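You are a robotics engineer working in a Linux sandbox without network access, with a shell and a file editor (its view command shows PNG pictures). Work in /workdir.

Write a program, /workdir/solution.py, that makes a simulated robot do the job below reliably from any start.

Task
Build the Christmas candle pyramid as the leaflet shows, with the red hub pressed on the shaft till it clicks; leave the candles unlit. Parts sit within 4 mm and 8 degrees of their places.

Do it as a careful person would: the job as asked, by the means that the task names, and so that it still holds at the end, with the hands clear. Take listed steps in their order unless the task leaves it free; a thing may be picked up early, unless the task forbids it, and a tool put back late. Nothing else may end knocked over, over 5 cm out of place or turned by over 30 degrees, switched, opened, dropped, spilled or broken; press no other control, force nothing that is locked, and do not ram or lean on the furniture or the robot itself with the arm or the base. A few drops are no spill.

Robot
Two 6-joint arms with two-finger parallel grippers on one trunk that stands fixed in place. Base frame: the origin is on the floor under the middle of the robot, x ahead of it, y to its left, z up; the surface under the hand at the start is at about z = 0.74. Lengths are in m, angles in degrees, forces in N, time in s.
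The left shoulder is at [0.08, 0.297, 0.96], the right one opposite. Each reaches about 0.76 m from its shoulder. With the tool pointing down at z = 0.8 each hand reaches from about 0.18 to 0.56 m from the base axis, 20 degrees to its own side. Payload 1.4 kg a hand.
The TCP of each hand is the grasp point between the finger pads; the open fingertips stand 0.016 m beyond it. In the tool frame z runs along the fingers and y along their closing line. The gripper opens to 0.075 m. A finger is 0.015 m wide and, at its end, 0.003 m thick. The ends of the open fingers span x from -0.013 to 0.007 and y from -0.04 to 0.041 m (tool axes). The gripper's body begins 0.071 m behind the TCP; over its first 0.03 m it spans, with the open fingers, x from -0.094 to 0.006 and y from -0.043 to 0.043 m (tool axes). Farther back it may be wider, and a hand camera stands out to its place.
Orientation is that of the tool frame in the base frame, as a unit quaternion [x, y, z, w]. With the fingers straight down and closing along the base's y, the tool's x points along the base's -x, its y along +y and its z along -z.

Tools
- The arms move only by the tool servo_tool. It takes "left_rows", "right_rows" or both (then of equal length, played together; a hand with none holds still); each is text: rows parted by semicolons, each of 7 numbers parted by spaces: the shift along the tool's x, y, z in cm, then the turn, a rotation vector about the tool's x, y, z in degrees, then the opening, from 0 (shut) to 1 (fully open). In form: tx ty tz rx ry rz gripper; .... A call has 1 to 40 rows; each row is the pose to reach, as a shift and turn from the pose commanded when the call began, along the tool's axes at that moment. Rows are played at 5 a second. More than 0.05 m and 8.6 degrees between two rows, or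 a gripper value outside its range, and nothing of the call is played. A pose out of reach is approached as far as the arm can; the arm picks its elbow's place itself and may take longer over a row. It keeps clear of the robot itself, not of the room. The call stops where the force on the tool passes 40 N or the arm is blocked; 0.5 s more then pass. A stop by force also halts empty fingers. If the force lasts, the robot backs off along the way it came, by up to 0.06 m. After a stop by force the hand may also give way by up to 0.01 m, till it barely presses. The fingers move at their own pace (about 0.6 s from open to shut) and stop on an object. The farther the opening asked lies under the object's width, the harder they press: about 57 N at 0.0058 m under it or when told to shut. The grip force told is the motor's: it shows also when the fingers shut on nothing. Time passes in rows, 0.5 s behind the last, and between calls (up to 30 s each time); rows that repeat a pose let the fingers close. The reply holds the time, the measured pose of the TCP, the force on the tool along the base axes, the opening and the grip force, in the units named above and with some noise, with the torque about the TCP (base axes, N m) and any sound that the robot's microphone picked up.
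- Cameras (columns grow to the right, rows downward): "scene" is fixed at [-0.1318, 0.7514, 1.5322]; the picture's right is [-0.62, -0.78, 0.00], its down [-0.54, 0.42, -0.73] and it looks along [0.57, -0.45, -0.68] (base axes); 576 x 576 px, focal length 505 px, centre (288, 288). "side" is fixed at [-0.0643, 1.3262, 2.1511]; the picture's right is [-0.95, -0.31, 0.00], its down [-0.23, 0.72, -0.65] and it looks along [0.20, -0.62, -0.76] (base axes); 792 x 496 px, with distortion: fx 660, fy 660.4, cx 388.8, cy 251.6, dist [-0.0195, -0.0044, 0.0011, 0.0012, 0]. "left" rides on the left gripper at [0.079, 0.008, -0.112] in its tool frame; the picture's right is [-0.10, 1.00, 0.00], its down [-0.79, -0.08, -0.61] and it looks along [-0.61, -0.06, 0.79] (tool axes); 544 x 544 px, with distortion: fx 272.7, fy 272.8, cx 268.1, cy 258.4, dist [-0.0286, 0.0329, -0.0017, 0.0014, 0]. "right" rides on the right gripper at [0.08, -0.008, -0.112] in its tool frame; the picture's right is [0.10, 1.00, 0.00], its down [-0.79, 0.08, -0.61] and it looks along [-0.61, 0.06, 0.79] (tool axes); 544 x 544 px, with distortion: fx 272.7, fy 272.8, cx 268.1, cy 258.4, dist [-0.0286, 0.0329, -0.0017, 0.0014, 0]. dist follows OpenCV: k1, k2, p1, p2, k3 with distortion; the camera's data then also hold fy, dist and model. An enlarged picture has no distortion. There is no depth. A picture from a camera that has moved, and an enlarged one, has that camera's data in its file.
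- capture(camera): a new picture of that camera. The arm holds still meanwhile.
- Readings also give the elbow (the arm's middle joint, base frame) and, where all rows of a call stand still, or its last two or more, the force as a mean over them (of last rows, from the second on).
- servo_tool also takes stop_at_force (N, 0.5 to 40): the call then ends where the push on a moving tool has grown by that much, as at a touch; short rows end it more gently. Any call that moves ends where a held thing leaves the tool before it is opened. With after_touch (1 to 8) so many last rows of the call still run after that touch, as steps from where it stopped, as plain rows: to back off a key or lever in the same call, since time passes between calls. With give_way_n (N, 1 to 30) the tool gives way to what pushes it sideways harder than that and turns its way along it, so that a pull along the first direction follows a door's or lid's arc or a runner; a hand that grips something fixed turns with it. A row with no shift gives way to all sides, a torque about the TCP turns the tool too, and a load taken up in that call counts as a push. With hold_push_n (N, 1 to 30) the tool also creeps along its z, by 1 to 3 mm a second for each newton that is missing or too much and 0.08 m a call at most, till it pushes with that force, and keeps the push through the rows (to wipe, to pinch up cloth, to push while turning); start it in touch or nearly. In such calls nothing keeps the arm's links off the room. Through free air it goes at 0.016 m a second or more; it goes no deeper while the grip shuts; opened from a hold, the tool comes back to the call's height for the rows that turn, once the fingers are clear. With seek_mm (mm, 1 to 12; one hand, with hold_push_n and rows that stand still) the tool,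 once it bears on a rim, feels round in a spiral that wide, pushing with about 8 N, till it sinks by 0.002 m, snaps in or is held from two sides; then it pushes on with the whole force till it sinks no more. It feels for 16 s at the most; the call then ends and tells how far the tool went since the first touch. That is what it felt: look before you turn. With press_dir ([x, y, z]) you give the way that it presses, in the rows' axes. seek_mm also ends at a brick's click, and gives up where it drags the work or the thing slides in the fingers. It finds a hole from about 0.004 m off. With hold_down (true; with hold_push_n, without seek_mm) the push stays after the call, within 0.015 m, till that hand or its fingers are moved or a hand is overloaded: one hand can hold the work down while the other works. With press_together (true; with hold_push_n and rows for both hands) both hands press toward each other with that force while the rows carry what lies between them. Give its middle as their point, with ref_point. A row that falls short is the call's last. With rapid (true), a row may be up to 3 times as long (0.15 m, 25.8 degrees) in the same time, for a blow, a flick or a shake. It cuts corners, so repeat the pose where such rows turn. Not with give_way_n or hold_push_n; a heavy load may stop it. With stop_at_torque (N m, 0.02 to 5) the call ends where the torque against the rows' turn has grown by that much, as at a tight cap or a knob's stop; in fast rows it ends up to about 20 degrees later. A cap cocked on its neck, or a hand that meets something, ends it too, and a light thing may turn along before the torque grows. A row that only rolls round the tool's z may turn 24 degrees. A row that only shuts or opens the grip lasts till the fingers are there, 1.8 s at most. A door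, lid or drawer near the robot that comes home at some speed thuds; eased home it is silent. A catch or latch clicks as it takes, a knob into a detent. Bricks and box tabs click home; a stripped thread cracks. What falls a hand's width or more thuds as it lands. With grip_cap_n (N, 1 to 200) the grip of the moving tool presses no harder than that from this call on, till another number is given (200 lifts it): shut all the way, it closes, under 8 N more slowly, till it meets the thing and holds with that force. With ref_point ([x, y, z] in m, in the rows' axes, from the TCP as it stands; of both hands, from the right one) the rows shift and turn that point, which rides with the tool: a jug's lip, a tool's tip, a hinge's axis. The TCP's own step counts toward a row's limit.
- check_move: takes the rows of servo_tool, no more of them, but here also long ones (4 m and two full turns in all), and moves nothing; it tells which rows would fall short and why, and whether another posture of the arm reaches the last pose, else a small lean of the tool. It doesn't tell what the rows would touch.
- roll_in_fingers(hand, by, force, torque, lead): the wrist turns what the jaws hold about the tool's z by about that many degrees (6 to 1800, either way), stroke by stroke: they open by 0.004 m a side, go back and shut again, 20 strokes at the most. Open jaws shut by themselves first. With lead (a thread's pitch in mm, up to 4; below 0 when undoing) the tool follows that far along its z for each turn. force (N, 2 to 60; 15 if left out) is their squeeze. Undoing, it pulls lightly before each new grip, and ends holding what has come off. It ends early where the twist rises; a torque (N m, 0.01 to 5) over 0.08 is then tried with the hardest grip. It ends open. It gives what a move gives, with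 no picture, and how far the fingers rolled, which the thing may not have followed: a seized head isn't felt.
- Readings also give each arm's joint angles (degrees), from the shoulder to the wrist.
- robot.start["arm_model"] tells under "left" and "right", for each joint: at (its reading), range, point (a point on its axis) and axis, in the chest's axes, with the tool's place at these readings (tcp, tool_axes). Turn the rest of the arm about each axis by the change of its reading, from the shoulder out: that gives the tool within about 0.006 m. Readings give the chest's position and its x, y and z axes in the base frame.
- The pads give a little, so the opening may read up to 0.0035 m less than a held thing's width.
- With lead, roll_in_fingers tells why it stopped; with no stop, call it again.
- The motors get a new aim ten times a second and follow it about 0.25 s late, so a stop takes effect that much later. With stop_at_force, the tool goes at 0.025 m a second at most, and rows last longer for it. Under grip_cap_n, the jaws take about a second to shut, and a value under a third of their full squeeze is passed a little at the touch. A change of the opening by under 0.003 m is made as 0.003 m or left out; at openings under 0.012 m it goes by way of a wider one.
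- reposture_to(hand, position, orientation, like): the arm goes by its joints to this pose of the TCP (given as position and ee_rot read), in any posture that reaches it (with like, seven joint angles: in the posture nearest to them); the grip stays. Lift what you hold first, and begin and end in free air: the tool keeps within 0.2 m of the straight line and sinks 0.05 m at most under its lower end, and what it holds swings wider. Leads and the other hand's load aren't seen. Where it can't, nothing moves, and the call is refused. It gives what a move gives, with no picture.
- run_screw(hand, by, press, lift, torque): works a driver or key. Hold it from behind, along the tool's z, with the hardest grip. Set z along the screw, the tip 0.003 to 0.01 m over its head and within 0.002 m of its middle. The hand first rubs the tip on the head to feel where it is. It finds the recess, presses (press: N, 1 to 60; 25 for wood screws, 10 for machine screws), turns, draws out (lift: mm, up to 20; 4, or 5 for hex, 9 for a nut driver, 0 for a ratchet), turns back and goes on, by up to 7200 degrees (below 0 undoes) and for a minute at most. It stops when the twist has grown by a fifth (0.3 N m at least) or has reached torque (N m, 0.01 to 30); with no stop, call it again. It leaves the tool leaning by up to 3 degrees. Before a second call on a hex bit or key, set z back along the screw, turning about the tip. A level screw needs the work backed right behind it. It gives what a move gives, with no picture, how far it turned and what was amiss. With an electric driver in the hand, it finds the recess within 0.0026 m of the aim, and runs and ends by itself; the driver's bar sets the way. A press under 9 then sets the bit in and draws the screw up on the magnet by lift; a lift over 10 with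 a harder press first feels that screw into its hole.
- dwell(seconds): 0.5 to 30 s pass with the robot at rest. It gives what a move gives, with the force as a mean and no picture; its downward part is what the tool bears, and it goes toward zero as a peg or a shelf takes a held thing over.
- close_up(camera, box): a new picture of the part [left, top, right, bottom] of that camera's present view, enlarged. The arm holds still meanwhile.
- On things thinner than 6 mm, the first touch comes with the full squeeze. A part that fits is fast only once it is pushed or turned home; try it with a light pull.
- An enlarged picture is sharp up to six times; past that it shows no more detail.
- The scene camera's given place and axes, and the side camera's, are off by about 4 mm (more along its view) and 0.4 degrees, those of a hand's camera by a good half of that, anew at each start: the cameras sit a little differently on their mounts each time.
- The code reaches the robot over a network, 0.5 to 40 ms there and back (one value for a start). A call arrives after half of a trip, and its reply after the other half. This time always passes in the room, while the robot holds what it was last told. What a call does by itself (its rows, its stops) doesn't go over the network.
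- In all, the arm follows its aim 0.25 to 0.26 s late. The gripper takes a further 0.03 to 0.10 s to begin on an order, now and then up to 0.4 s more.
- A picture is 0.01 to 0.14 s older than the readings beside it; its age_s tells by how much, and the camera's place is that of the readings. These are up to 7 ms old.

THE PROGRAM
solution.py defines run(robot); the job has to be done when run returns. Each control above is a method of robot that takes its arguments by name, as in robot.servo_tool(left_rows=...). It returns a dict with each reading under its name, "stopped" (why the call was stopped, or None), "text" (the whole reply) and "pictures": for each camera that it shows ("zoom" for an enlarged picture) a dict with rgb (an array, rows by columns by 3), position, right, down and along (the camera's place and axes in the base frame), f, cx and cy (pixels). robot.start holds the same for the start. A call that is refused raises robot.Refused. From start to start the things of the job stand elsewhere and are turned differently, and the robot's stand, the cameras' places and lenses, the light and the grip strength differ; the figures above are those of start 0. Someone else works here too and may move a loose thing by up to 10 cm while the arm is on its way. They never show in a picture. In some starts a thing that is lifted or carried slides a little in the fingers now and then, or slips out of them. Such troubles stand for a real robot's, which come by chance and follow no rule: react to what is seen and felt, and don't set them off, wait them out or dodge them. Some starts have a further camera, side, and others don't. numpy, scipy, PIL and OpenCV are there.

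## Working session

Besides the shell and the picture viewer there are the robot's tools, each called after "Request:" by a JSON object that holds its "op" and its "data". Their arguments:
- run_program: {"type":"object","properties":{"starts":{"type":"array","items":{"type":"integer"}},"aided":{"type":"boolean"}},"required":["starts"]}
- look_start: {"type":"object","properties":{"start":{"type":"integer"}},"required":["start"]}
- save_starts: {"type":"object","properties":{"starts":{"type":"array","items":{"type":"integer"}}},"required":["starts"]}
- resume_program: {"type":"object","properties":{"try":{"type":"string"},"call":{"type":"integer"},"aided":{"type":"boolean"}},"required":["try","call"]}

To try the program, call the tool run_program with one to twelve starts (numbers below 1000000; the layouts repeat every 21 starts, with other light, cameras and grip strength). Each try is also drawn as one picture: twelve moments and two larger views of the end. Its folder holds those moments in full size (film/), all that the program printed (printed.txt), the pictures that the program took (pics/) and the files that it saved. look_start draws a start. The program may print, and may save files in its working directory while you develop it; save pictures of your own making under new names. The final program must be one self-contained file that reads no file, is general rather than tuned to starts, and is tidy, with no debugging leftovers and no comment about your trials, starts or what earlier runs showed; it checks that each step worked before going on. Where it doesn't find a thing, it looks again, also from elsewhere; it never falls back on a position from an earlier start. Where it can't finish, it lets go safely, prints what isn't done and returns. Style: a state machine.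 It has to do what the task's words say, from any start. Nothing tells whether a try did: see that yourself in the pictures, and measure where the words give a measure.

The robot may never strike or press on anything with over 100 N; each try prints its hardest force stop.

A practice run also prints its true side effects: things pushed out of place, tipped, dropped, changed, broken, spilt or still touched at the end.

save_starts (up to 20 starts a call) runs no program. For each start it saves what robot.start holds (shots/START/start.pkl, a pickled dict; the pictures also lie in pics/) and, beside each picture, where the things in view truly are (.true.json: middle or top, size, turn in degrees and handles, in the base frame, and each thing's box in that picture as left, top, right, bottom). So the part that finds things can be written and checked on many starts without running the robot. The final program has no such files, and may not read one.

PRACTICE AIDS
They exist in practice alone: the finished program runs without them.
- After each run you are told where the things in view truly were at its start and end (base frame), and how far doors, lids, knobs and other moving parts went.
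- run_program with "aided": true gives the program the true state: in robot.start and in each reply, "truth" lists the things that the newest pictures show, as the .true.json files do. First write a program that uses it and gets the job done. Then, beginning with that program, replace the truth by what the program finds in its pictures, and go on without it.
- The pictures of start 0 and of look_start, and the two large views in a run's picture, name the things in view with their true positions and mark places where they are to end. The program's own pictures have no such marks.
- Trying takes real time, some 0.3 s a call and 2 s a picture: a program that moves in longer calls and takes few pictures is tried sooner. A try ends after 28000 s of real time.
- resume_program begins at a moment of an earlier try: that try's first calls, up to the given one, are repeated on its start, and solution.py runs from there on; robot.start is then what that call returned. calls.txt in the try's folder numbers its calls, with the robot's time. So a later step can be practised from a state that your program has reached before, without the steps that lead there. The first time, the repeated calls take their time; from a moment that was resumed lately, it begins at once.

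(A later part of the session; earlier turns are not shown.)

```bash
cd /workdir && cat src/e_find.py src/f_arm.py
```

```text
# ---------------------------------------------------------------------------------------------
# Searching: where a picture was taken from, and where things lie, without a close guess.
# ---------------------------------------------------------------------------------------------

SPINS = wrap(np.arange(180) * 2 * DEG)


def edge_field(colour):
    """Edges as complex numbers of size up to 1, at twice the angle of their normal."""
    logs = log_colour(colour) * CONTRAST
    slope = cv2.Sobel(logs, -1, 1, 0, scale=0.25) + 1j * cv2.Sobel(logs, -1, 0, 1, scale=0.25)
    return (slope ** 2).sum(-1) / ((np.abs(slope) ** 2).sum(-1) + 0.15 ** 2)


def camera_guesses(view, frames, count=6):
    """Poses of the camera from which the flat parts of the frames would look most like the picture.
    It may be shifted by 0.2 m and turned by 8 degrees from where it is believed to be."""
    step, cells = 4 * MM, (256, 384)
    believed = view.camera.T
    eye = believed[:3, 3]
    spots, turns = [], []
    for frame in frames:
        local, tangent = frame.shape.outline(apply(inv(frame.T), eye))[:2]
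        points, tangent = apply(frame.T, local), tangent @ frame.T[:3, :3].T
        keep = (points[:, 2] < 25 * MM) & (np.abs(tangent[:, 2]) < 0.1)
        spots.append((eye + (points - eye) * (eye[2] / (eye[2] - points[:, 2:])))[keep] - eye * (1, 1, 0))
        turns.append(-(tangent[keep, 1] + 1j * tangent[keep, 0]) ** 2 * frame.shape.spacing)
    spots, turns = np.vstack(spots), np.concatenate(turns)
    waves = np.meshgrid(*(scipy.fft.fftfreq(n) for n in cells), indexing='ij')
    blur = np.exp(-2 * math.pi ** 2 * (waves[0] ** 2 + waves[1] ** 2))
    yaws, templates = np.arange(-8, 9, 2) * DEG, []
    for yaw in yaws:
        template = np.zeros(cells, complex)
        index = np.round(spots @ rz(yaw).T / step).astype(int)
        np.add.at(template, (index[:, 0] % cells[0], index[:, 1] % cells[1]), turns * np.exp(-2j * yaw))
        templates.append(np.complex64(np.conj(scipy.fft.fft2(template)) * blur))
    offsets = np.stack([*np.meshgrid(*((np.arange(n) - n // 2) * step for n in cells), indexing='ij'),
                        np.zeros(cells)], -1)
    plausible_shift = norm(offsets) < 0.2
    found = []
    for tilt in itertools.product(np.arange(-7.5, 8, 2.5) * DEG, repeat=2):
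        camera = turned(believed, rot([*tilt, 0]), eye)
        pixels, depth = view.pixels(apply(believed @ inv(camera), offsets + eye * (1, 1, 0)))
        field = edge_field(view.sample(pixels, 1)) * (view.inside(pixels, 4) & (depth > 0.03))
        spectrum = scipy.fft.fft2(np.complex64(field))
        for yaw, template in zip(yaws, templates):
            match = scipy.fft.ifft2(spectrum * template).real * plausible_shift
            best = np.unravel_index(match.argmax(), cells)
            found.append((match[best], shifted(turned(camera, rz(-yaw), eye), -offsets[best] @ rz(yaw))))
    return [camera for _, camera in sorted(found, key=lambda item: -item[0])[:count]]


class Volume:
    """Values on a grid that fills a box."""

    def __init__(self, low, high, step):
        axes = [np.arange(*span, dtype=np.float32) for span in zip(low, high, step)]
        self.low, self.step, self.size = np.float32(low), np.float32(step), [len(axis) for axis in axes]
        self.cells = np.stack(np.meshgrid(*axes, indexing='ij'), -1).reshape(-1, 3)

    def index(self, points):
        index = ((points - self.low) / self.step + 0.5).astype(np.int32)
        return np.ravel_multi_index(np.moveaxis(index, -1, 0), self.size, mode='clip')

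    def draw(self, chance, count, rng):
        chance = np.float64(chance) * (self.cells[:, 0] > TABLE_EDGE - 20 * MM) + 1e-12
        return rng.choice(len(chance), count, p=chance / chance.sum())


class Evidence:
    """How far some views agree on each stuff in each cell of a box, and on level edges of pine near its floor."""

    def __init__(self, views, low, high):
        self.box = Volume((*low, -16 * MM), (*high, 130 * MM), vec(4, 4, 4) * MM)
        self.floor = Volume((*low, -9 * MM), (*high, 48 * MM), vec(2, 2, 4) * MM)
        shares = np.zeros((len(self.box.cells), BLACK + 2), np.float32)
        edges = np.zeros((*self.floor.size, 2), np.complex64)
        for view in views:
            maps = self.maps(view)
            shares += self.lookup(view, maps, self.box.cells)[1]
            for k, level in enumerate(np.moveaxis(self.floor.cells.reshape(*self.floor.size, 3), 2, 0)):
                pixels, found = self.lookup(view, maps[..., [PINE, -1]], level)
                edges[..., k, 0] += edge_field(view.sample(pixels)) * cv2.dilate(found[..., 0], np.ones((3, 3)))
                edges[..., k, 1] += found[..., 1]
        self.shares = (shares[:, :-1] / (shares[:, -1:] + 1)).T.copy()
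        self.edges = (edges[..., 0] / (edges[..., 1] + 1)).ravel()

    @staticmethod
    def maps(view):
        """At half the picture's size: a map for each stuff, and one of where the hand isn't in the way."""
        pixels = np.stack(np.meshgrid(*(np.arange(1, n + 1, 2.0) for n in view.size)), -1)
        logs = log_colour(view.sample(pixels, 1))
        maps = [resemblance(logs, stuff, (0.2, 0.025, 0.03)) for stuff in range(BLACK + 1)]
        maps[PINE] *= np.clip((logs[..., 1] + 0.22 * (logs[..., 0] - 5)) / 0.7, 0, 1) ** 2
        coarse = pixels[2::4, 2::4]
        shown = view.shows(view.camera.T[:3, 3] + view.rays(coarse.reshape(-1, 2)) * 0.25).reshape(coarse.shape[:2])
        shown = cv2.resize(np.float32(shown), pixels.shape[1::-1])
        return np.stack(maps + [np.ones_like(shown)], -1) * shown[..., None]

    @staticmethod
    def lookup(view, maps, points):
        """The points' pixels and what the maps hold there, weighted by how near and how steep the view is."""
        pixels, depth = view.pixels(points)
        column, row = np.moveaxis((np.clip(pixels, 0, view.size - 1) / 2).astype(int), -1, 0)
        rays = points - np.float32(view.camera.T[:3, 3])
        weight = rays[..., 2] ** 2 / (rays ** 2).sum(-1) ** 2 * (view.inside(pixels, 4) & (depth > 0.05))
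        return pixels, maps[row, column] * weight[..., None]

    def explain(self, frame):
        """Strikes out what a solid accounts for."""
        near = np.flatnonzero(norm(self.box.cells - np.float32(frame.middle)) < frame.shape.radius + FAR)
        near = near[frame.shape.distance(apply(np.float32(inv(frame.T)), self.box.cells[near])) < 8 * MM]
        self.shares[np.ix_(list(set(frame.shape.stuffs) - {None}), near)] *= 0.3

    def guesses(self, shape, rolls, rng):
        """Likely poses of a shape, the best first. It stands (roll 0) or lies, rolled about its x by one of rolls.
        A turned shape is found by its colours, a flat one also by its edges."""
        points, stuff, weight = probes(shape, rng)
        flat = shape.flat

        def poses(rows):
            axes = rz(rows[:, 3]) @ ry(rows[:, 4]) @ rx(rows[:, 5])
            return pose(rows[:, :3] - axes @ shape.centre, axes)

        def rate(rows):
            T = np.float32(poses(rows))
            lowest = (T[:, 2, :3] @ shape.corners.T).min(1) + T[:, 2, 3]
            adrift = (np.maximum(np.abs(lowest - 6 * MM) - 16 * MM, 0) + np.maximum(TABLE_EDGE - rows[:, 0], 0)
                      + np.clip(lowest - 3 * MM, 0, 9 * MM) * (rows[:, 5] == 0) / 2)
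            score = self.shares[stuff, self.box.index(apply(T, points))] @ weight - adrift / (30 * MM)
            if not flat:
                return score
            along = (T[:, 1, :3] + 1j * T[:, 0, :3]) @ np.float32(rims[:, 3:6].T)
            return 0.3 * score - 2 * (self.edges[self.floor.index(apply(T, np.float32(rims[:, :3])))] * along.conj() ** 2).real.mean(1)

        count = 200000 if flat else 40000
        rows = np.zeros((count, 6))
        rows[:, 3], rows[:, 5] = rng.uniform(0, 2 * math.pi, count), rng.choice(rolls, count)
        if flat:
            rims = shape.edges[(shape.edges[:, 0] > 50 * MM) | (rng.random(len(shape.edges)) < 0.4)]
            rims = rims[rng.choice(len(rims), 60, replace=False)]
            cells, anchors = self.floor.draw(np.abs(self.edges) ** 3, count, rng), rims[rng.integers(len(rims), size=count)]
            along = (rx(rows[:, 5]) @ anchors[:, 3:6, None])[..., 0]
            rows[:, 3] = -np.angle(self.edges[cells]) / 2 - np.arctan2(along[:, 1], along[:, 0]) + math.pi * rng.integers(2, size=count)
            rows[:, :3], rows[:, 4], anchors = self.floor.cells[cells], rng.normal(0, 0.15, count), anchors[:, :3]
        else:
            main = np.bincount(stuff).argmax()
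            rows[:, :3] = self.box.cells[self.box.draw(self.shares[main] ** 4, count, rng)]
            anchors = rng.choice(points[(weight > 0) & (stuff == main)], count)
        rows[:, :3] -= (poses(rows)[:, :3, :3] @ (anchors - shape.centre)[..., None])[..., 0]
        for width in (1, 0.8, 0.6, 0.4, 0.3, 0.2, 0.15):
            score = np.concatenate([rate(some) for some in np.array_split(rows, 1 + len(rows) // 4000)])
            order = np.argsort(-score)
            bins = np.round(rows[order] / (0.04, 0.04, 1, math.pi / 2, 9, math.pi / 2)) % (99, 99, 1, 4, 1, 4) @ (1, 100, 0, 1e4, 0, 1e5)
            best = order[np.sort(np.unique(bins, return_index=True)[1])[:int(100 + 250 * width) * 2]]
            found, lying = list(zip(score[best], poses(rows[best]))), rows[best, 5:] != 0
            steps = rng.normal(0, width, (24, len(best), 6)) * (vec(3, 3, 3, 50, 70, 200) if flat else vec(6, 6, 6, 250, 150, 250)) / 1000
            steps[..., 4:] *= lying
            steps[0] = 0
            rows = (rows[best] + steps).reshape(-1, 6)
        return found


def probes(shape, rng, count=50):
    """Points in the shape and just around it, the stuff there or nearby, and weights that tell the two apart."""
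    points = shape.skin[rng.integers(len(shape.skin), size=1500)] + rng.normal(0, 4 * MM, (1500, 3))
    points = points[points[:, 2] < 125 * MM]
    depth = (np.einsum('cfd,pd->pcf', shape.planes[..., :3], points) - shape.planes[..., 3]).max(2)
    inner, outer = (np.flatnonzero(where)[:count] for where in (depth.min(1) < 0, depth.min(1) > 4.5 * MM))
    chosen = np.concatenate([inner, outer])
    weight = np.concatenate([np.full(len(inner), 1 / len(inner)), np.full(len(outer), -0.8 / len(outer))])
    return np.float32(points[chosen]), np.array(shape.stuffs)[depth.argmin(1)[chosen]], weight


def best_views(views, frame, count):
    """The sharpest views of a frame, no two from the same place."""
    points, chosen = apply(frame.T, frame.shape.corners[::3]), {}
    sharpness = [view.shows(points).mean() ** 2 * view.focal[0] / np.median(norm(points - view.camera.T[:3, 3])) for view in views]
    for k in np.argsort(sharpness)[::-1]:
        if sharpness[k] > 0 and len(chosen) < count:
            chosen.setdefault(views[k].camera.T.tobytes(), views[k])
    return list(chosen.values())


def spin_scores(T, spots, views, solids):
    """How well some spots of colour, in the frame T, match the views at each of the SPINS about its z."""
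    places, stuff = (np.array(column) for column in zip(*spots))
    points = apply(T @ pose(rotation=rz(SPINS)), places)
    score = np.zeros(len(SPINS))
    for view in views:
        shown = view.shows(points.reshape(-1, 3), solids).reshape(points.shape[:2])
        match = resemblance(log_colour(view.sample(view.pixels(points)[0])), stuff, (0.3, 0.1, 0.1))
        score += ((match - 0.3) * shown).sum(1)
    return (score + np.roll(score, 1) + np.roll(score, -1)) / 3


def respin(frame, scores):
    """Turns a frame about its z to the best of the SPINS. Returns the scores as seen from there."""
    best = np.argmax(scores - 0.02 * np.abs(SPINS))
    frame.local = frame.local @ pose(rotation=rz(SPINS[best]))
    return np.roll(scores, -best)


def overlap(a, b, depth=2.5 * MM):
    return a.shape.distance(apply(inv(a.T) @ b.T, b.shape.skin[::3])).min() < -depth or (
        a.shape is b.shape and norm(a.middle - b.middle) < 12 * MM)


def refine(frame, views, solids, doubt, reaches):
    """Fits a frame to views that were kept. Returns the share of its edges that they bear out, and their merit."""
    upright = frame.T[2, 2] > 0.9995 and not frame.shape.flat
    centre = Frame(frame.T @ pose(frame.shape.centre))
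    frame.attach(centre)
    free = {centre: spread(doubt, vec(0.05, 0.05, 2) * doubt if upright else 2 * doubt)}
    if frame.shape.spots:
        Fit(views, [frame], solids + [frame], free, reaches[:2])
        respin(frame, spin_scores(frame.T, frame.shape.spots, views, solids + [frame]))
        reaches = reaches[1:]
    share, count = Fit(views, [frame], solids + [frame], free, reaches).support()
    frame.attach(None)
    return share * min(1, count / 120), (share - 0.55) * math.sqrt(count) - 0.5 * (frame.T[2, 2] < -0.6)


def twins(frame):
    """A flat part has nearly the same outline when it is turned over."""
    if not frame.shape.flat:
        return [frame]
    axis = np.median(frame.shape.skin, axis=0)
    return [frame, Frame(frame.T @ turned(pose(), rx(math.pi), axis), None, frame.shape)]


def detect(kind, count, views, guesses, solids):
    """Up to count frames with the kind's shape that the views bear out and that lie in none of the solids."""
    tried, found = [], []
    for score, T in guesses:
        frame = Frame(T, None, kind.shape)
        if score > 0.15 and len(tried) < kind.tries and sum(norm(frame.middle - other.middle) < 22 * MM for other in tried) < 3 and not any(
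                overlap(frame, other, 6 * MM) for other in solids[1:]):
            tried.append(frame)
    marks = [refine(frame, best_views(views, frame, 3), solids, 4, (9, 6, 3)) for frame in tried]
    for (share, _), frame in sorted(zip(marks, tried), key=lambda item: -item[0][1]):
        if share > 0.3 and len(found) < count and not any(overlap(frame, other) for other in found + solids[1:]):
            chosen = best_views(views, frame, 5)
            (share, _), frame = max(((refine(twin, chosen, solids + found, 2, (5, 4, 3)), twin) for twin in twins(frame)),
                                    key=lambda item: item[0][1])
            frame.share = share
            if share > 0.48:
                found.append(frame)
    return found


# ---------------------------------------------------------------------------------------------
# An arm. Its readings are off by some millimetres and degrees, so a Kalman filter learns from
# the hand camera where it stands, and each joint's offset, sag and play.
# ---------------------------------------------------------------------------------------------

FULL_OPENING = 75 * MM
KIT_GUESS = vec(0.53, 0.11, 0.749)
STAND, OFFSET, SAG, PLAY, STRAY, DRIFT = (slice(a, b) for a, b in
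                                          ((0, 6), (6, 12), (12, 18), (18, 24), (24, 30), (30, 33)))
ARM_DOUBT = np.concatenate([vec(20, 20, 6) * MM, vec(0.6, 0.8, 2.5) * DEG, vec(0.5, 1.5, 1.5, 2.5, 2.5, 2.5) * DEG,
                            vec(0, 0.15, 0.2, 0.8, 1.0, 0.5) * DEG, vec(0.07, 0.02, 0.02, 0.04, 0.06, 0.06) * DEG,
                            vec(0.06, 0.05, 0.08, 0.12, 0.15, 0.15) * DEG, vec(0.6, 0.6, 0.6) * MM])
SLACK = vec(0.13, 0.1, 0.1, 0.1, 0.1, 0.1) * DEG
STIFFNESS = vec(80, 80, 80, 10, 10, 10)
FRICTION_LAG = vec(0.1, 0.3, 0.35, 0.3, 0.2, 0.25) * DEG
WINDUP = vec(0.5, 0.9, 0.9, 0.9, 0.8, 0.8) * DEG
LINK_RADII = vec(42, 45, 48, 42, 40, 40, 40, 46, 41) * MM


class Blocked(Exception):
    """A move ended before its goal."""


class NoWay(Blocked):
    """A move was not begun, as it would not have been safe."""


def link_balls(root, q):
    """Centres of the balls of LINK_RADII that cover the arm from its shoulder to its wrist."""
    points, axes, _ = arm_frames(root, q)
    shoulder, elbow, knuckle, wrist = (points[..., k, :] for k in (1, 2, 3, 4))
    fore = rz(q[..., 0]) @ ry(q[..., 1] + q[..., 2])
    return np.stack([(shoulder + elbow) / 2, (shoulder + 3 * elbow) / 4, elbow]
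                    + [elbow + fore @ (FOREARM * (share, 0, 0.95)) for share in (0.2, 0.4, 0.6, 0.8)]
                    + [knuckle, wrist + axes[..., 4, :] * 0.068], -2)


class Arm:
    def __init__(self, robot, side):
        self.robot, self.side = robot, side
        self.root = vec(0.06, 0.3 if side == 'left' else -0.3, 0.96)
        self.anchor = pose(self.root - KIT_GUESS)
        self.state, self.covariance = np.zeros(len(ARM_DOUBT)), np.diag(ARM_DOUBT ** 2)
        self.state[PLAY][0] = SLACK[0]
        self.command = self.read_pose(robot.start)
        self.reading = arm_angles(self.root, self.command)[0]
        self.play = np.zeros(6)
        self.mount = inv(self.command) @ camera_pose(robot.start['pictures'][side])
        self.lens = robot.start['pictures'][side]
        self.hand = Frame(pose(), None, palm_shape())
        self.camera = Frame(self.mount, self.hand)
        self.stalk = Frame(pose(self.mount[:3, 3]), self.hand, camera_shape())
        self.fingers = [Frame(pose(), self.hand, finger_shape(sign)) for sign in (1, -1)]
        for frame in self.solids():
            frame.blur = 1.5 * MM
        self.grip, self.held, self.gain, self.strain = 1.0, None, None, 0.0
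        self.take_in(robot.start)

    def solids(self):
        return [self.hand, self.stalk] + self.fingers

    def load(self):
        return self.held and (self.held.shape, self.held.local)

    def read_pose(self, reply):
        return pose(reply[self.side + '_position'], Rotation.from_quat(reply[self.side + '_ee_rot']).as_matrix())

    # ----- from readings to the world and back

    def footing(self, state=None):
        state = self.state if state is None else state
        return shifted(nudged(self.anchor, state[STAND]), state[DRIFT])

    @property
    def stand(self):
        """The robot's base frame."""
        return self.footing() @ pose(-self.root)

    def errors(self, q, play, state):
        points, axes, T = arm_frames(np.zeros(3), q)
        weights = ((points[..., 2, :], 4, 1), (points[..., 3, :], 7, 2), (apply(T, (-0.035, 0, -0.11)), 9, 5))
        torque = sum((np.cross(at[..., None, :] - points, -EZ * weight) * axes).sum(-1) * (np.arange(6) <= last)
                     for at, weight, last in weights)
        return state[OFFSET] + state[STRAY] + state[SAG] * torque - state[PLAY] * play

    def true_pose(self, state):
        q = self.reading + self.errors(self.reading, self.play, state)
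        return self.footing(state) @ arm_frames(np.zeros(3), q)[2]

    def angles(self, T):
        """The true joint angles for hand poses, and the room that is left to the joints' limits."""
        q, room = arm_angles(np.zeros(3), inv(self.footing()) @ T)
        told = q - self.state[OFFSET]
        return q, np.minimum(room, np.minimum(told - JOINT_LOW, JOINT_HIGH - told).min(-1))

    def pose_at(self, q):
        return self.footing() @ arm_frames(np.zeros(3), q)[2]

    def balls_at(self, q):
        return apply(self.footing(), link_balls(np.zeros(3), q))

    @property
    def q(self):
        return self.angles(self.hand.T)[0]

    def moved_to(self, reading):
        step = reading - self.reading
        self.reading, self.play = reading, np.clip(self.play + step / SLACK, -1, 1)
        keep = np.ones(len(self.state))
        keep[STRAY] = np.exp(-np.abs(step) / (4 * DEG) - norm(step) / (40 * DEG))
        keep[DRIFT] = math.exp(-norm(step) / (25 * DEG))
        self.state = self.state * keep
        self.covariance = self.covariance * np.outer(keep, keep) + np.diag((1 - keep ** 2) * ARM_DOUBT ** 2)
        self.hand.local = self.true_pose(self.state)

    def take_in(self, reply):
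        self.moved_to(arm_angles(self.root, self.read_pose(reply))[0])
        self.width = reply[self.side + '_gripper_width']
        self.force = self.stand[:3, :3] @ reply[self.side + '_contact_force']
        for finger, sign in zip(self.fingers, (1, -1)):
            finger.local = pose((0, sign * self.width / 2, 0))

    def doubt(self):
        """The covariance of the hand's pose. Under strain the arm bends by more than it reads."""
        self.expected = self.true_pose(self.state)
        self.slopes = np.column_stack([gap(self.expected, self.true_pose(self.state + step)) / 1e-5
                                       for step in np.eye(len(self.state)) * 1e-5])
        self.before = self.slopes @ self.covariance @ self.slopes.T + spread(0.15, 0.03) + spread(3, 0.6) * self.strain ** 2
        return self.before

    def learn(self, covariance):
        """Takes in a fit that began with doubt() and has left the hand with this covariance."""
        gain = self.covariance @ self.slopes.T @ np.linalg.inv(self.before)
        self.state = self.state + gain @ gap(self.expected, self.hand.local)
        self.covariance = self.covariance - gain @ (self.before - covariance) @ gain.T

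    # ----- moving

    def send(self, readings, **options):
        """Plays poses, given as the joint readings that they should bring, in calls of 40 rows."""
        poses = arm_frames(self.root, np.array(readings))[2]
        for first in range(0, len(poses), 40):
            part = poses[first:first + 40]
            steps = inv(self.command) @ part
            rows = np.column_stack([steps[:, :3, 3] * 100, rotvec(steps[:, :3, :3]) / DEG, np.full(len(steps), self.grip)])
            text = ';'.join(' '.join('%.4f' % value for value in row) for row in rows)
            reply = self.robot.servo_tool(**{self.side + '_rows': text}, **options)
            self.command = self.read_pose(reply) if reply['stopped'] else part[-1]
            self.take_in(reply)
            if reply['stopped']:
                raise Blocked(reply['stopped'])
        return reply

    def aim(self):
        return arm_angles(self.root, self.command)[0]

    def lead(self, q, force):
        """How far the joints have to be told beyond a posture for the hand to push with a force there."""
        points, axes, T = arm_frames(np.zeros(3), q)
        return (axes * np.cross(T[:3, 3] - points, self.footing()[:3, :3].T @ force)).sum(1) / STIFFNESS

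    def follow(self, waypoints, speeds, force=np.zeros(3), **options):
        """Goes through true joint angles, each at its speed in metres a row, leading the friction."""
        readings, last, play = [self.aim()], self.q, self.play
        for q, speed in zip(waypoints, np.broadcast_to(speeds, len(waypoints))):
            play = np.clip(play + (q - last) / SLACK, -1, 1)
            self.due = q - self.errors(q, play, self.state)
            goal = self.due + FRICTION_LAG * play + self.lead(q, force)
            start, last = readings[-1], q
            for count in range(1, 400):
                stretch = start + (goal - start) * np.linspace(0, 1, count + 1)[:, None]
                poses = arm_frames(self.root, stretch)[2]
                steps = inv(poses[:-1]) @ poses[1:]
                if max(norm(steps[:, :3, 3]).max() / speed, norm(rotvec(steps[:, :3, :3])).max() / (7.5 * DEG)) <= 1:
                    break
            readings += list(stretch[1:])
        return self.send(readings[1:], **options)

    def shortfall(self):
        """By its own readings, how far the hand has stopped from where it was last sent."""
        now, due = self.pose_at(np.array([self.reading, self.due]))
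        return due[:3, 3] - now[:3, 3]

    def line(self, T, start=None):
        """Joint angles along the straight way to a pose."""
        start = self.hand.T if start is None else start
        step = gap(start, T)
        count = 1 + int(max(norm(step[:3]) / (20 * MM), norm(step[3:]) / (7 * DEG)))
        q, room = self.angles(np.array([nudged(start, step * (k + 1) / count) for k in range(count)]))
        if room.min() < -0.03:
            raise NoWay('out of reach')
        return q

    def glide(self, T, speed=12 * MM, **options):
        return self.follow(self.line(T), speed, **options)

    def settle(self, T, approach):
        """Comes to a pose from the same side every time, so that friction stops each joint in the same way."""
        q, before = self.angles(np.array([T, shifted(T, -approach)]))[0]
        step = q - before
        way = np.where(np.abs(step) < 0.15 * DEG, 1, np.sign(step))
        windup = before - way * np.maximum(WINDUP - np.abs(step), 0)
        self.follow([windup, windup, before, q], vec(12, 12, 6, 5) * MM)

        self.grip = float(np.clip(opening / FULL_OPENING, 0, 1))
        return self.send([self.aim()] * 2)

    # ----- pictures

    def snap(self, spot=None, radius=None):
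        """A picture from the hand, or an enlarged one of what lies within radius of a spot."""
        if spot is None:
            picture = self.robot.capture(camera=self.side)['pictures'][self.side]
        else:
            whole = View(self.lens, self.camera)
            pixel, depth = whole.pixels(spot)
            half = int(np.clip(radius * whole.focal[0] / depth, whole.size[0] / 12 + 1, whole.size.min() / 2 - 1))
            left, top = (int(v) for v in np.clip(whole.distorted(pixel) - half, 0, whole.size - 2 * half))
            box = [left, top, left + 2 * half, top + 2 * half]
            picture = self.robot.close_up(camera=self.side, box=box)['pictures']['zoom']
        self.moved_to(arm_angles(self.root, camera_pose(picture) @ inv(self.mount))[0])
        return View(picture, self.camera, self.gain)
```

```bash
cd /workdir && cat src/g_plan.py src/h_world.py
```

```text
# ---------------------------------------------------------------------------------------------
# Planning: clearance from the room, the kit and the other arm; ways between postures.
# ---------------------------------------------------------------------------------------------

TABLE_TOP = -9 * MM
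TRAY_BOX = vec((-212, -380, -9), (130, 380, 0)) * MM
ROOM = np.concatenate([[TRAY_BOX], vec(
    ((-265, -600, -60), (220, 600, -9)),       # table
    ((-310, -999, -99), (400, -570, 999)),     # armoire
    ((-999, 580, -99), (400, 999, 999)),       # left wall
    ((128, -450, 55), (400, 450, 105)),        # ledge under the leaflets
    ((155, -450, 55), (400, 450, 190)),        # leaflets
    ((170, -999, 190), (400, 999, 999)),
    ((30, -520, 497), (400, 520, 999)),        # shelf
    ((-110, 415, -9), (110, 600, 35)),         # cloths
    ((-230, -560, -9), (100, -392, 28))) * MM])
TRUNK = vec([(-0.4, -0.44, 0.84), (0.185, 0.44, 0.905)])


def box_distance(points, boxes):
    """From points (..., 3) to the nearest of some boxes, each given by two corners."""
    nearest = np.full(points.shape[:-1], 1.0)
    low, high = points.reshape(-1, 3).min(0) - 0.08, points.reshape(-1, 3).max(0) + 0.08
    for start, end in boxes[(boxes[:, 0] < high).all(1) & (boxes[:, 1] > low).all(1)]:
        out = np.maximum(start - points, points - end)
        nearest = np.minimum(nearest, norm(np.maximum(out, 0)) + np.minimum(out.max(-1), 0))
    return nearest


def hand_distance(arm, points, opening):
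    """How far points, given in the tool's axes, lie from the fingers; the body counts as 3 mm larger."""
    folded = points.copy()
    folded[..., 1] = np.abs(points[..., 1]) - opening / 2
    body = np.minimum(arm.hand.shape.distance(points), arm.stalk.shape.distance(points - np.float32(arm.stalk.local[:3, 3])))
    return np.minimum(arm.fingers[0].shape.distance(folded), body - 3 * MM)


def hand_points(arm, opening, which):
    """The hand's skin or corners, in the tool's axes."""
    places = [np.zeros(3), arm.stalk.local[:3, 3], EY * opening / 2, -EY * opening / 2]
    return np.vstack([getattr(frame.shape, which) + place for frame, place in zip(arm.solids(), places)])


class Space:
    """What an arm has to keep clear of."""

    def __init__(self, arm, solids, other=None):
        self.arm = arm
        self.balls = None if other is None else other.balls_at(other.q)
        solids = list(solids) + (other.solids() if other else [])
        cloud = np.vstack([apply(solid.T, solid.shape.skin) for solid in solids])
        self.cloud = np.float32(cloud[(cloud[:, 2] > 0.5 * MM) | (box_distance(cloud, ROOM[:1]) > 0.5 * MM)])
        self.coarse = thinned(self.cloud[self.cloud[:, 2] > 30 * MM], 15 * MM)

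    def clearance(self, q, opening, load=None):
        """The least gap in each posture, up to FAR. load is a shape and its pose in the hand."""
        q = np.reshape(q, (-1, 6))
        return np.concatenate([self.gaps(q[k:k + 12], opening, load) for k in range(0, len(q), 12)] + [np.zeros(0)])

    def gaps(self, q, opening, load):
        arm = self.arm
        T, balls = arm.pose_at(q), arm.balls_at(q)
        corners = hand_points(arm, opening, 'corners')
        if load:
            corners = np.vstack([corners, apply(load[1], load[0].corners)])
        corners = apply(T, corners)
        gaps = [box_distance(corners, ROOM).min(1), (box_distance(balls, ROOM) - LINK_RADII).min(1),
                box_distance(apply(inv(arm.stand), corners), TRUNK).min(1) - 5 * MM,
                (box_distance(apply(inv(arm.stand), balls[:, 5:]), TRUNK) - LINK_RADII[5:]).min(1)]
        if len(self.coarse):
            squares = (balls ** 2).sum(-1)[..., None] - 2 * balls @ self.coarse.T + (self.coarse ** 2).sum(1)
            gaps.append((np.sqrt(np.maximum(squares.min(2), 0)) - LINK_RADII).min(1) - 10 * MM)
        if self.balls is not None:
            gaps.append((norm(balls[:, :, None] - self.balls) - LINK_RADII[:, None] - LINK_RADII).min((1, 2)) - 15 * MM)
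            gaps.append((norm(corners[:, :, None] - self.balls[3:]) - LINK_RADII[3:]).min((1, 2)) - 15 * MM)
        low, high = corners.min((0, 1)) - FAR, corners.max((0, 1)) + FAR
        near = self.cloud[((self.cloud > low) & (self.cloud < high)).all(1)]
        if len(near):
            gaps.append(hand_distance(arm, apply(np.float32(inv(T)), near), opening).min(1))
            if load:
                gaps.append(load[0].distance(apply(np.float32(inv(T @ load[1])), near)).min(1) - 3 * MM)
        return np.minimum(np.min(gaps, 0), FAR - 3 * MM)

    def way(self, start, goal, opening, load=None):
        """Postures that lead from start to goal, by a lazy search among some more; None if there are none."""
        arm, rng = self.arm, np.random.default_rng(0)
        ends = arm.pose_at(np.array([start, goal]))
        exits = [shifted(T, EZ * up + unit((arm.footing()[:3, 3] - T[:3, 3]) * (1, 1, 0)) * back - T[:3, 2] * out)
                 for T in ends for up in (0, 0.025, 0.06, 0.1, 0.15, 0.2)
                 for back, out in ((0, 0), (0, 0.04), (0.06, 0), (0.12, 0))]
        q, room = arm.angles(np.array(exits))
        blends = start + (goal - start) * rng.uniform(-0.1, 1.1, (60, 1)) + rng.normal(0, 0.25, (60, 6))
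        blends[:, 1:3] -= rng.uniform(0, 0.5, (60, 2))
        q = np.vstack([q[room > 0], blends[arm.angles(arm.pose_at(blends))[1] > 0.05]])
        at_ends = self.clearance([start, goal], opening, load)
        clear = self.clearance(q, opening, load)
        for margin in (14 * MM, 8 * MM, 3 * MM):
            nodes = np.vstack([start, goal, q[clear >= margin]])
            need = np.concatenate([np.minimum(at_ends - 1.5 * MM, margin), np.full(len(nodes) - 2, margin)])
            marks = apply(arm.pose_at(nodes), vec((0, 0, 0), (0.09, 0, -0.12), (-0.04, 0, -0.2)))
            length = norm(marks[:, None] - marks).max(2)
            cost, checked = length + 0.02 + 0.3 * np.abs(nodes[:, None] - nodes).max(2) * 0.2, set()
            for _ in range(150):
                before = dijkstra(cost, indices=0, return_predecessors=True)[1]
                if before[1] < 0:
                    break
                path = [1]
                while path[-1]:
                    path.append(before[path[-1]])
                for a, b in set(zip(path, path[1:])) - checked:
                    share = np.linspace(0, 1, 3 + int(cost[a, b] / (12 * MM)))
                    least = np.minimum(margin, np.minimum(need[a] + share * length[a, b] / 8,
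                                                          need[b] + (1 - share) * length[a, b] / 8))
                    if (self.clearance(nodes[a] + (nodes[b] - nodes[a]) * share[:, None], opening, load) < least - 1e-6).any():
                        cost[a, b] = cost[b, a] = np.inf
                        break
                    checked.add((a, b))
                else:
                    return nodes[path[-2::-1]]
        return None


# ---------------------------------------------------------------------------------------------
# The parts: how each may be held, and what is known of where it is.
# ---------------------------------------------------------------------------------------------

SPIN = 10 * DEG
SIGHT = ry(-16 * DEG) @ EZ
TILTS = np.concatenate([np.arange(-165, 0, 15), np.arange(0, 60, 6), np.arange(60, 181, 15)]) * DEG
WHOLE_KIT = vec(-0.33, -0.41), vec(0.14, 0.48)
STATIONS = {'left': [((-0.05, 0.03), (0, 0), 0), ((-0.19, 0.12), (0, 0.2), -0.6), ((-0.18, 0.32), (0, -0.1), 0.6),
                     ((0.02, 0.28), (0.2, 0), 0), ((-0.08, 0.2), (0.5, 0), 0), ((-0.2, 0.25), (0, 0.5), -1.2),
                     ((-0.19, -0.05), (0, -0.2), 0)],
            'right': [((-0.19, -0.3), (0, 0), 0), ((-0.17, -0.1), (0, 0), 0.6), ((0, -0.12), (0.3, 0), 0),
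                      ((0, -0.3), (0.2, 0), -0.6), ((-0.14, -0.22), (0.4, 0.3), 0)]}


class Kind:
    """count: how many the kit has. rolls: the turns about x at which it may rest.
    period: the turn about z that leaves it as good as before. A hold is a spot, its width, how far it lies beyond
    the TCP, a turn of the closing line about x, and how much less it is liked than the best. In mm and degrees."""

    def __init__(self, name, shape, count, rolls, period, holds):
        self.name, self.shape, self.count, self.holds = name, shape, count, holds
        self.rolls, self.period = vec(*rolls) * DEG, period * DEG
        self.tries = 80 if name in ('snowman', 'paddle') else 12 * count + 12
        self.round = self.period < 1.5 * SPIN
        self.spins = pose(rotation=rz(np.arange(1 if shape.flat else 36) * SPIN))
        self.likes = self.spins[::round(self.period / SPIN)]

    def prepare(self, arm):
        """Lists the poses of the hand, in the part's frame, in which only the pads meet the part."""
        grasps = []
        for (spot, width, depth, roll, cost), tilt in itertools.product(self.holds, TILTS):
            for flip in (0, math.pi) if self.shape.flat else (0,):
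                axes = rx(roll * DEG) @ tool_axes(0, tilt, flip)
                G = self.spins @ pose(vec(*spot) * MM - axes @ vec(-2.5 - 0.2 * (9 - depth), 0, depth) * MM, axes)
                if hand_distance(arm, apply(inv(G[:9:2]), self.shape.skin), (width + 12) * MM).min() > 0.5 * MM:
                    grasps.append((G, np.full(len(G), width * MM), np.full(len(G), cost * MM)))
        self.grasps, self.widths, self.costs = (np.concatenate(column) for column in zip(*grasps))


def make_kinds():
    def along(*holds):
        return [((0, 0, z), width, depth, 0, cost) for z, width, depth, cost in holds]

    stem = [((x, 0, 18.3), width, depth, roll, cost + (x > 30) + (depth > 9)) for x in (22, 38) for depth in (7, 11)
            for width, roll, cost in ((10, 0, 0), (10.7, 90, 1))]
    return {kind.name: kind for kind in (
        Kind('base', base_shape(), 1, [0], 90, []),
        Kind('candle', candle_shape(), 4, [0, 0, 90], 10, along((56, 14, 6, 0), (38, 14, 8, 0.5), (22, 14, 6, 1))),
        Kind('pillar', pillar_shape(), 4, [0, 0, 90], 10, along((119, 16, 5, 0), (68, 15, 6, 0), (17, 16, 5, 1))),
        Kind('tree', tree_shape(), 2, [0, 103], 10, along((32, 24, 8, 0), (20, 30, 7, 0.5), (45, 18, 9, 1))),
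        Kind('hub', hub_shape(), 1, [0, 0, 90, 140], 60, along((29, 14.4, 8, 0), (10, 57.4, 7, 2))),
        Kind('cross', cross_shape(), 1, [0, 0, 170], 90, along((18, 27.4, 9, 0))),
        Kind('turntable', turntable_shape(), 1, [0, 0, 12, 109], 10,
             along((140, 8, 3, 0), (100, 8, 3, 0), (65, 8, 3, 0), (170, 5, 6, 3))),
        Kind('snowman', snowman_shape(), 1, [0, 94], 360, along((44, 22, 7, 0), (19, 28, 7, 1))),
        Kind('paddle', paddle_shape(), 6, np.arange(5, 360, 15), 360, stem))}


class Thing(Frame):
    """A part. Its covariance is in its parent's axes. For the snowman, facing gathers what tells its spin."""

    def __init__(self, kind):
        super().__init__(pose(), None, kind.shape)
        self.kind, self.seat, self.known, self.failures = kind, None, False, 0
        self.covariance, self.facing = spread(1.5, 1.5), np.zeros(len(SPINS))

    def attach(self, parent, covariance):
        super().attach(parent)
        self.covariance = covariance


class Seat:
    """A place of the leaflet, in the frame of the part that carries it, and how far a part sinks into it."""

    def __init__(self, carrier, local, depth):
        self.carrier, self.local, self.depth = carrier, local, depth

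    @property
    def T(self):
        return self.carrier.T @ self.local

    def goal(self, thing):
        """The thing's pose in the seat that needs the least turn from its present one."""
        yaw, period = yaw_of(inv(self.T) @ thing.T), thing.kind.period
        return self.T @ pose(rotation=rz(yaw if thing.kind.round else round(yaw / period) * period))

    def miss(self, thing):
        return gap(thing.T, self.goal(thing))


class World:
    def __init__(self, robot):
        self.kinds = make_kinds()
        self.tray = Frame(pose(), None, tray_shape())
        self.arms = [Arm(robot, 'left'), Arm(robot, 'right')]
        self.parts = [Thing(kind) for kind in self.kinds.values() for _ in range(kind.count)]
        self.unseen = Frame(pose(), None, Shape(grain=12).box(-120, 130, -390, 0, 180, 185).done())
        self.rng = np.random.default_rng(0)
        for kind in self.kinds.values():
            if kind.holds:
                kind.prepare(self.arms[0])

    @property
    def things(self):
        return [part for part in self.parts if part.known]

    def named(self, name):
        return [part for part in self.parts if part.kind.name == name]

    def other(self, arm):
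        return self.arms[arm is self.arms[0]]

    def holder(self, thing):
        return next((arm for arm in self.arms if arm.held is thing), None)

    def riders(self, carrier):
        return [thing for thing in self.things if carrier in thing.chain()]

    def hands(self):
        return [solid for arm in self.arms for solid in arm.solids()]

    def solids(self):
        return [self.tray] + self.things + self.hands()

    def space(self, arm, skip=(), alone=False):
        """Till the tall turntable has been found, the hands stay above it wherever it may be."""
        skip = list(skip) + self.riders(arm.hand) + (self.riders(self.other(arm).hand) if alone else [])
        return Space(arm, [self.tray] + [thing for thing in self.things if thing not in skip]
                     + [self.unseen] * (not self.things), None if alone else self.other(arm))

    # ----- looking

    def fit(self, arms, views, loose, reaches):
        """Corrects the hands' poses by the tray, and the loose things (each with how far it may have moved) with them."""
        free = {arm.hand: arm.doubt() for arm in arms} | {thing: thing.covariance + noise for thing, noise in loose.items()}
        fit = Fit(views, [self.tray] + list(loose), self.solids(), free, reaches)
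        for arm in arms:
            arm.learn(fit.spread(arm.hand))
        for thing in loose:
            thing.covariance = fit.spread(thing)
        fit.views = views
        return fit

    def look(self, arms, loose, spot, radius, reaches, wide=2):
        """Enlarged pictures of a spot from each arm, and whole ones from so many of them."""
        return self.fit(arms, [arm.snap() for arm in arms[:wide]] + [arm.snap(spot, radius) for arm in arms], loose, reaches)

    def locate(self, arm):
        """Finds the tray in one picture without a close guess. Returns whether it did."""
        view, best = arm.snap(), (0.62, None)
        view.gain = None
        Fit([view], arm.fingers, arm.solids(), {arm.camera: spread(2.5, 0.2)}, (6, 3, 1.5))
        arm.stalk.local = pose(arm.camera.local[:3, 3])
        for camera in camera_guesses(view, [self.tray]):
            arm.hand.local = camera @ inv(arm.camera.local)
            share, count = Fit([view], [self.tray], self.solids(), {arm.hand: spread(15, 2)}, (12, 8, 5, 2.5)).support()
            if count > 150 and share > best[0]:
                best = share, arm.hand.local
        found = best[1]
        if found is not None:
            arm.anchor = shifted(arm.anchor, (found - arm.true_pose(arm.state))[:3, 3] * (1, 1, 0))
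            arm.doubt()
            arm.hand.local = found
            arm.learn(spread(3, 0.5))
            arm.gain = view.balance(self.tray)
            self.fit([arm], [view], {}, (5, 2.5, 1.5))
        arm.moved_to(arm.reading)
        return found is not None

    def find_tray(self, arm):
        self.park(self.other(arm))
        for x, y in itertools.product((-0.13, -0.19, -0.07), (0, -0.07, 0.07)):
            self.travel(arm, self.vantage(arm, vec(x, y + (0.08 if arm.side == 'left' else -0.15), 0), 0.42, vec(0.3, 0, -1)))
            if self.locate(arm):
                return
        raise Blocked('the tray is not in sight')

    def tour(self, arm, stations, distance):
        """Views from above each station: a spot, the slant of the sight and the hand's spin."""
        views = []
        self.park(self.other(arm))
        for spot, slant, spin in stations:
            with contextlib.suppress(NoWay):
                self.travel(arm, self.vantage(arm, vec(*spot, 0), distance, vec(*slant, -1), spin))
                fit = self.look([arm], {}, vec(*spot, 0), distance / 2, (14, 7, 3.5, 1.5))
                if fit.support()[0] > 0.45:
                    views += [view.keep(self.hands() + [arm.held for arm in self.arms if arm.held]) for view in fit.views]
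        return views

    def find(self, views, low, high, hints=()):
        """Looks in a box for the parts that aren't known, also at hints: pairs of a kind and a pose."""
        evidence = Evidence([view for view in views if view.dist is not None], low, high)
        for thing in self.things:
            evidence.explain(thing)
        for kind in self.kinds.values():
            missing = [part for part in self.named(kind.name) if not part.known]
            if missing:
                solids = [thing for thing in self.things if not any(part in thing.chain() for part in missing)]
                guesses = [(1, T) for hint, T in hints if hint is kind] + evidence.guesses(kind.shape, kind.rolls, self.rng)
                for part, frame in zip(missing, detect(kind, len(missing), views, guesses, [self.tray] + solids)):
                    self.adopt(part, frame.T)
                    evidence.explain(part)
                    log('   found', kind.name, '%.2f' % frame.share, part.T[:3, 3] * 1000, 'tilt %.0f yaw %.0f' % (math.acos(min(1, part.T[2, 2])) / DEG, yaw_of(part.T) / DEG))

    def adopt(self, part, T):
        """Of the poses that look alike, takes the one nearest to the last. The base lies flat on the tray."""
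        likes = T @ pose(rotation=rz(np.arange(part.shape.symmetry) * 2 * math.pi / part.shape.symmetry))
        T = min(likes, key=lambda like: norm(gap(part.T, like)[3:]))
        part.known, part.parent, part.local, part.covariance = True, None, T, spread(1.5, 1.5)
        if not part.kind.holds:
            part.local, part.covariance = pose(T[:3, 3] * (1, 1, 0), rz(yaw_of(T))), spread((1.5, 1.5, 0.1), (0.05, 0.05, 1))

    # ----- going places

    def travel(self, arm, q, opening=None):
        """Takes the arm, with what it holds, to a posture by a free way."""
        way = self.space(arm).way(arm.q, q, max(arm.width, opening or 0), arm.load())
        if way is None:
            raise NoWay('no free way')
        if opening is not None:
            arm.grip = opening / FULL_OPENING
        arm.follow([q for q in way for _ in range(2)][:-1], 30 * MM)

    def first_free(self, arm, q, margin, wish=None):
        space = self.space(arm)
        for some in np.array_split(q, 1 + len(q) // 12):
            for posture in some[space.clearance(some, arm.width, arm.load()) > margin]:
                if wish is None or wish(posture):
                    return posture
        raise NoWay('no free place for the hand')

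    def park(self, arm):
        """Takes the arm out of the other's way."""
        side = np.sign(arm.root[1])
        q, room = arm.angles(arm.stand @ pose([(0.24, side * y, z) for z in (1.02, 1.06) for y in (0.38, 0.33, 0.28, 0.24, 0.2)],
                                              tool_axes(0, 8 * DEG)))
        q = self.first_free(arm, q[room > 0], 15 * MM)
        if np.abs(q - arm.q).max() > 10 * DEG:
            self.travel(arm, q)

    def outlooks(self, arm, spot, distance):
        """Postures in which the hand's camera sees a spot above the fingers, their sights, spins and costs."""
        bearing = math.atan2(*(spot - arm.footing()[:3, 3])[1::-1])
        headings, leans, spins, stretch = (grid.ravel() for grid in np.meshgrid(
            bearing + np.arange(-60, 61, 20) * DEG, np.arange(-20, 71, 10) * DEG, np.arange(-90, 91, 30) * DEG, (1, 1.25, 1.6)))
        axes = tool_axes(headings, leans, spins)
        sight = axes @ SIGHT
        q, room = arm.angles(pose(spot - sight * distance * stretch[:, None] - axes @ arm.camera.local[:3, 3], axes))
        cost = stretch + 0.1 * np.abs(q[:, 4]) + 0.02 / np.maximum(room, 1e-3)
        return [column[room > 0.05] for column in (q, sight, spins, cost)]

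    def vantage(self, arm, spot, distance, toward=-EZ, spin=0.0):
        """A free posture from which the hand's camera sees a spot, looking about that way."""
        q, sight, spins, cost = self.outlooks(arm, spot, distance)
        return self.first_free(arm, q[np.argsort(cost + norm(sight - unit(toward)) + 0.2 * np.abs(spins - spin))[:240]], 15 * MM)

    def watch(self, worker, points, skip):
        """Brings the other hand's camera to see some points across the worker's line of sight. Returns the arms that see."""
        arm, spot = self.other(worker), points.mean(0)
        q, sight, spins, cost = self.outlooks(arm, spot, 0.27)
        across = np.abs(sight @ unit(spot - worker.camera.T[:3, 3]))
        solids = [solid for solid in self.things + worker.solids() if solid not in skip]

        def clear_view(posture):
            eye = apply(arm.pose_at(posture), arm.camera.local[:3, 3])
            rays = eye + (points - eye) * np.linspace(0, 1, 20)[:, None, None]
            hidden = (norm(rays[..., None, :] - worker.balls_at(worker.q)) < LINK_RADII).any((0, 2))
            for solid in solids:
                back = inv(solid.T)
                hidden |= solid.shape.hides(apply(back, eye), apply(back, points), 0.5 * MM)
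            return hidden.mean() < 0.25

        try:
            order = np.argsort(0.6 * cost + 2 * across ** 2 + np.abs(sight[:, 2] + 0.6) + 0.05 * np.abs(spins))
            self.travel(arm, self.first_free(arm, q[order[:400]], 16 * MM, clear_view))
        except NoWay:
            return [worker]
        return [worker, arm]
```

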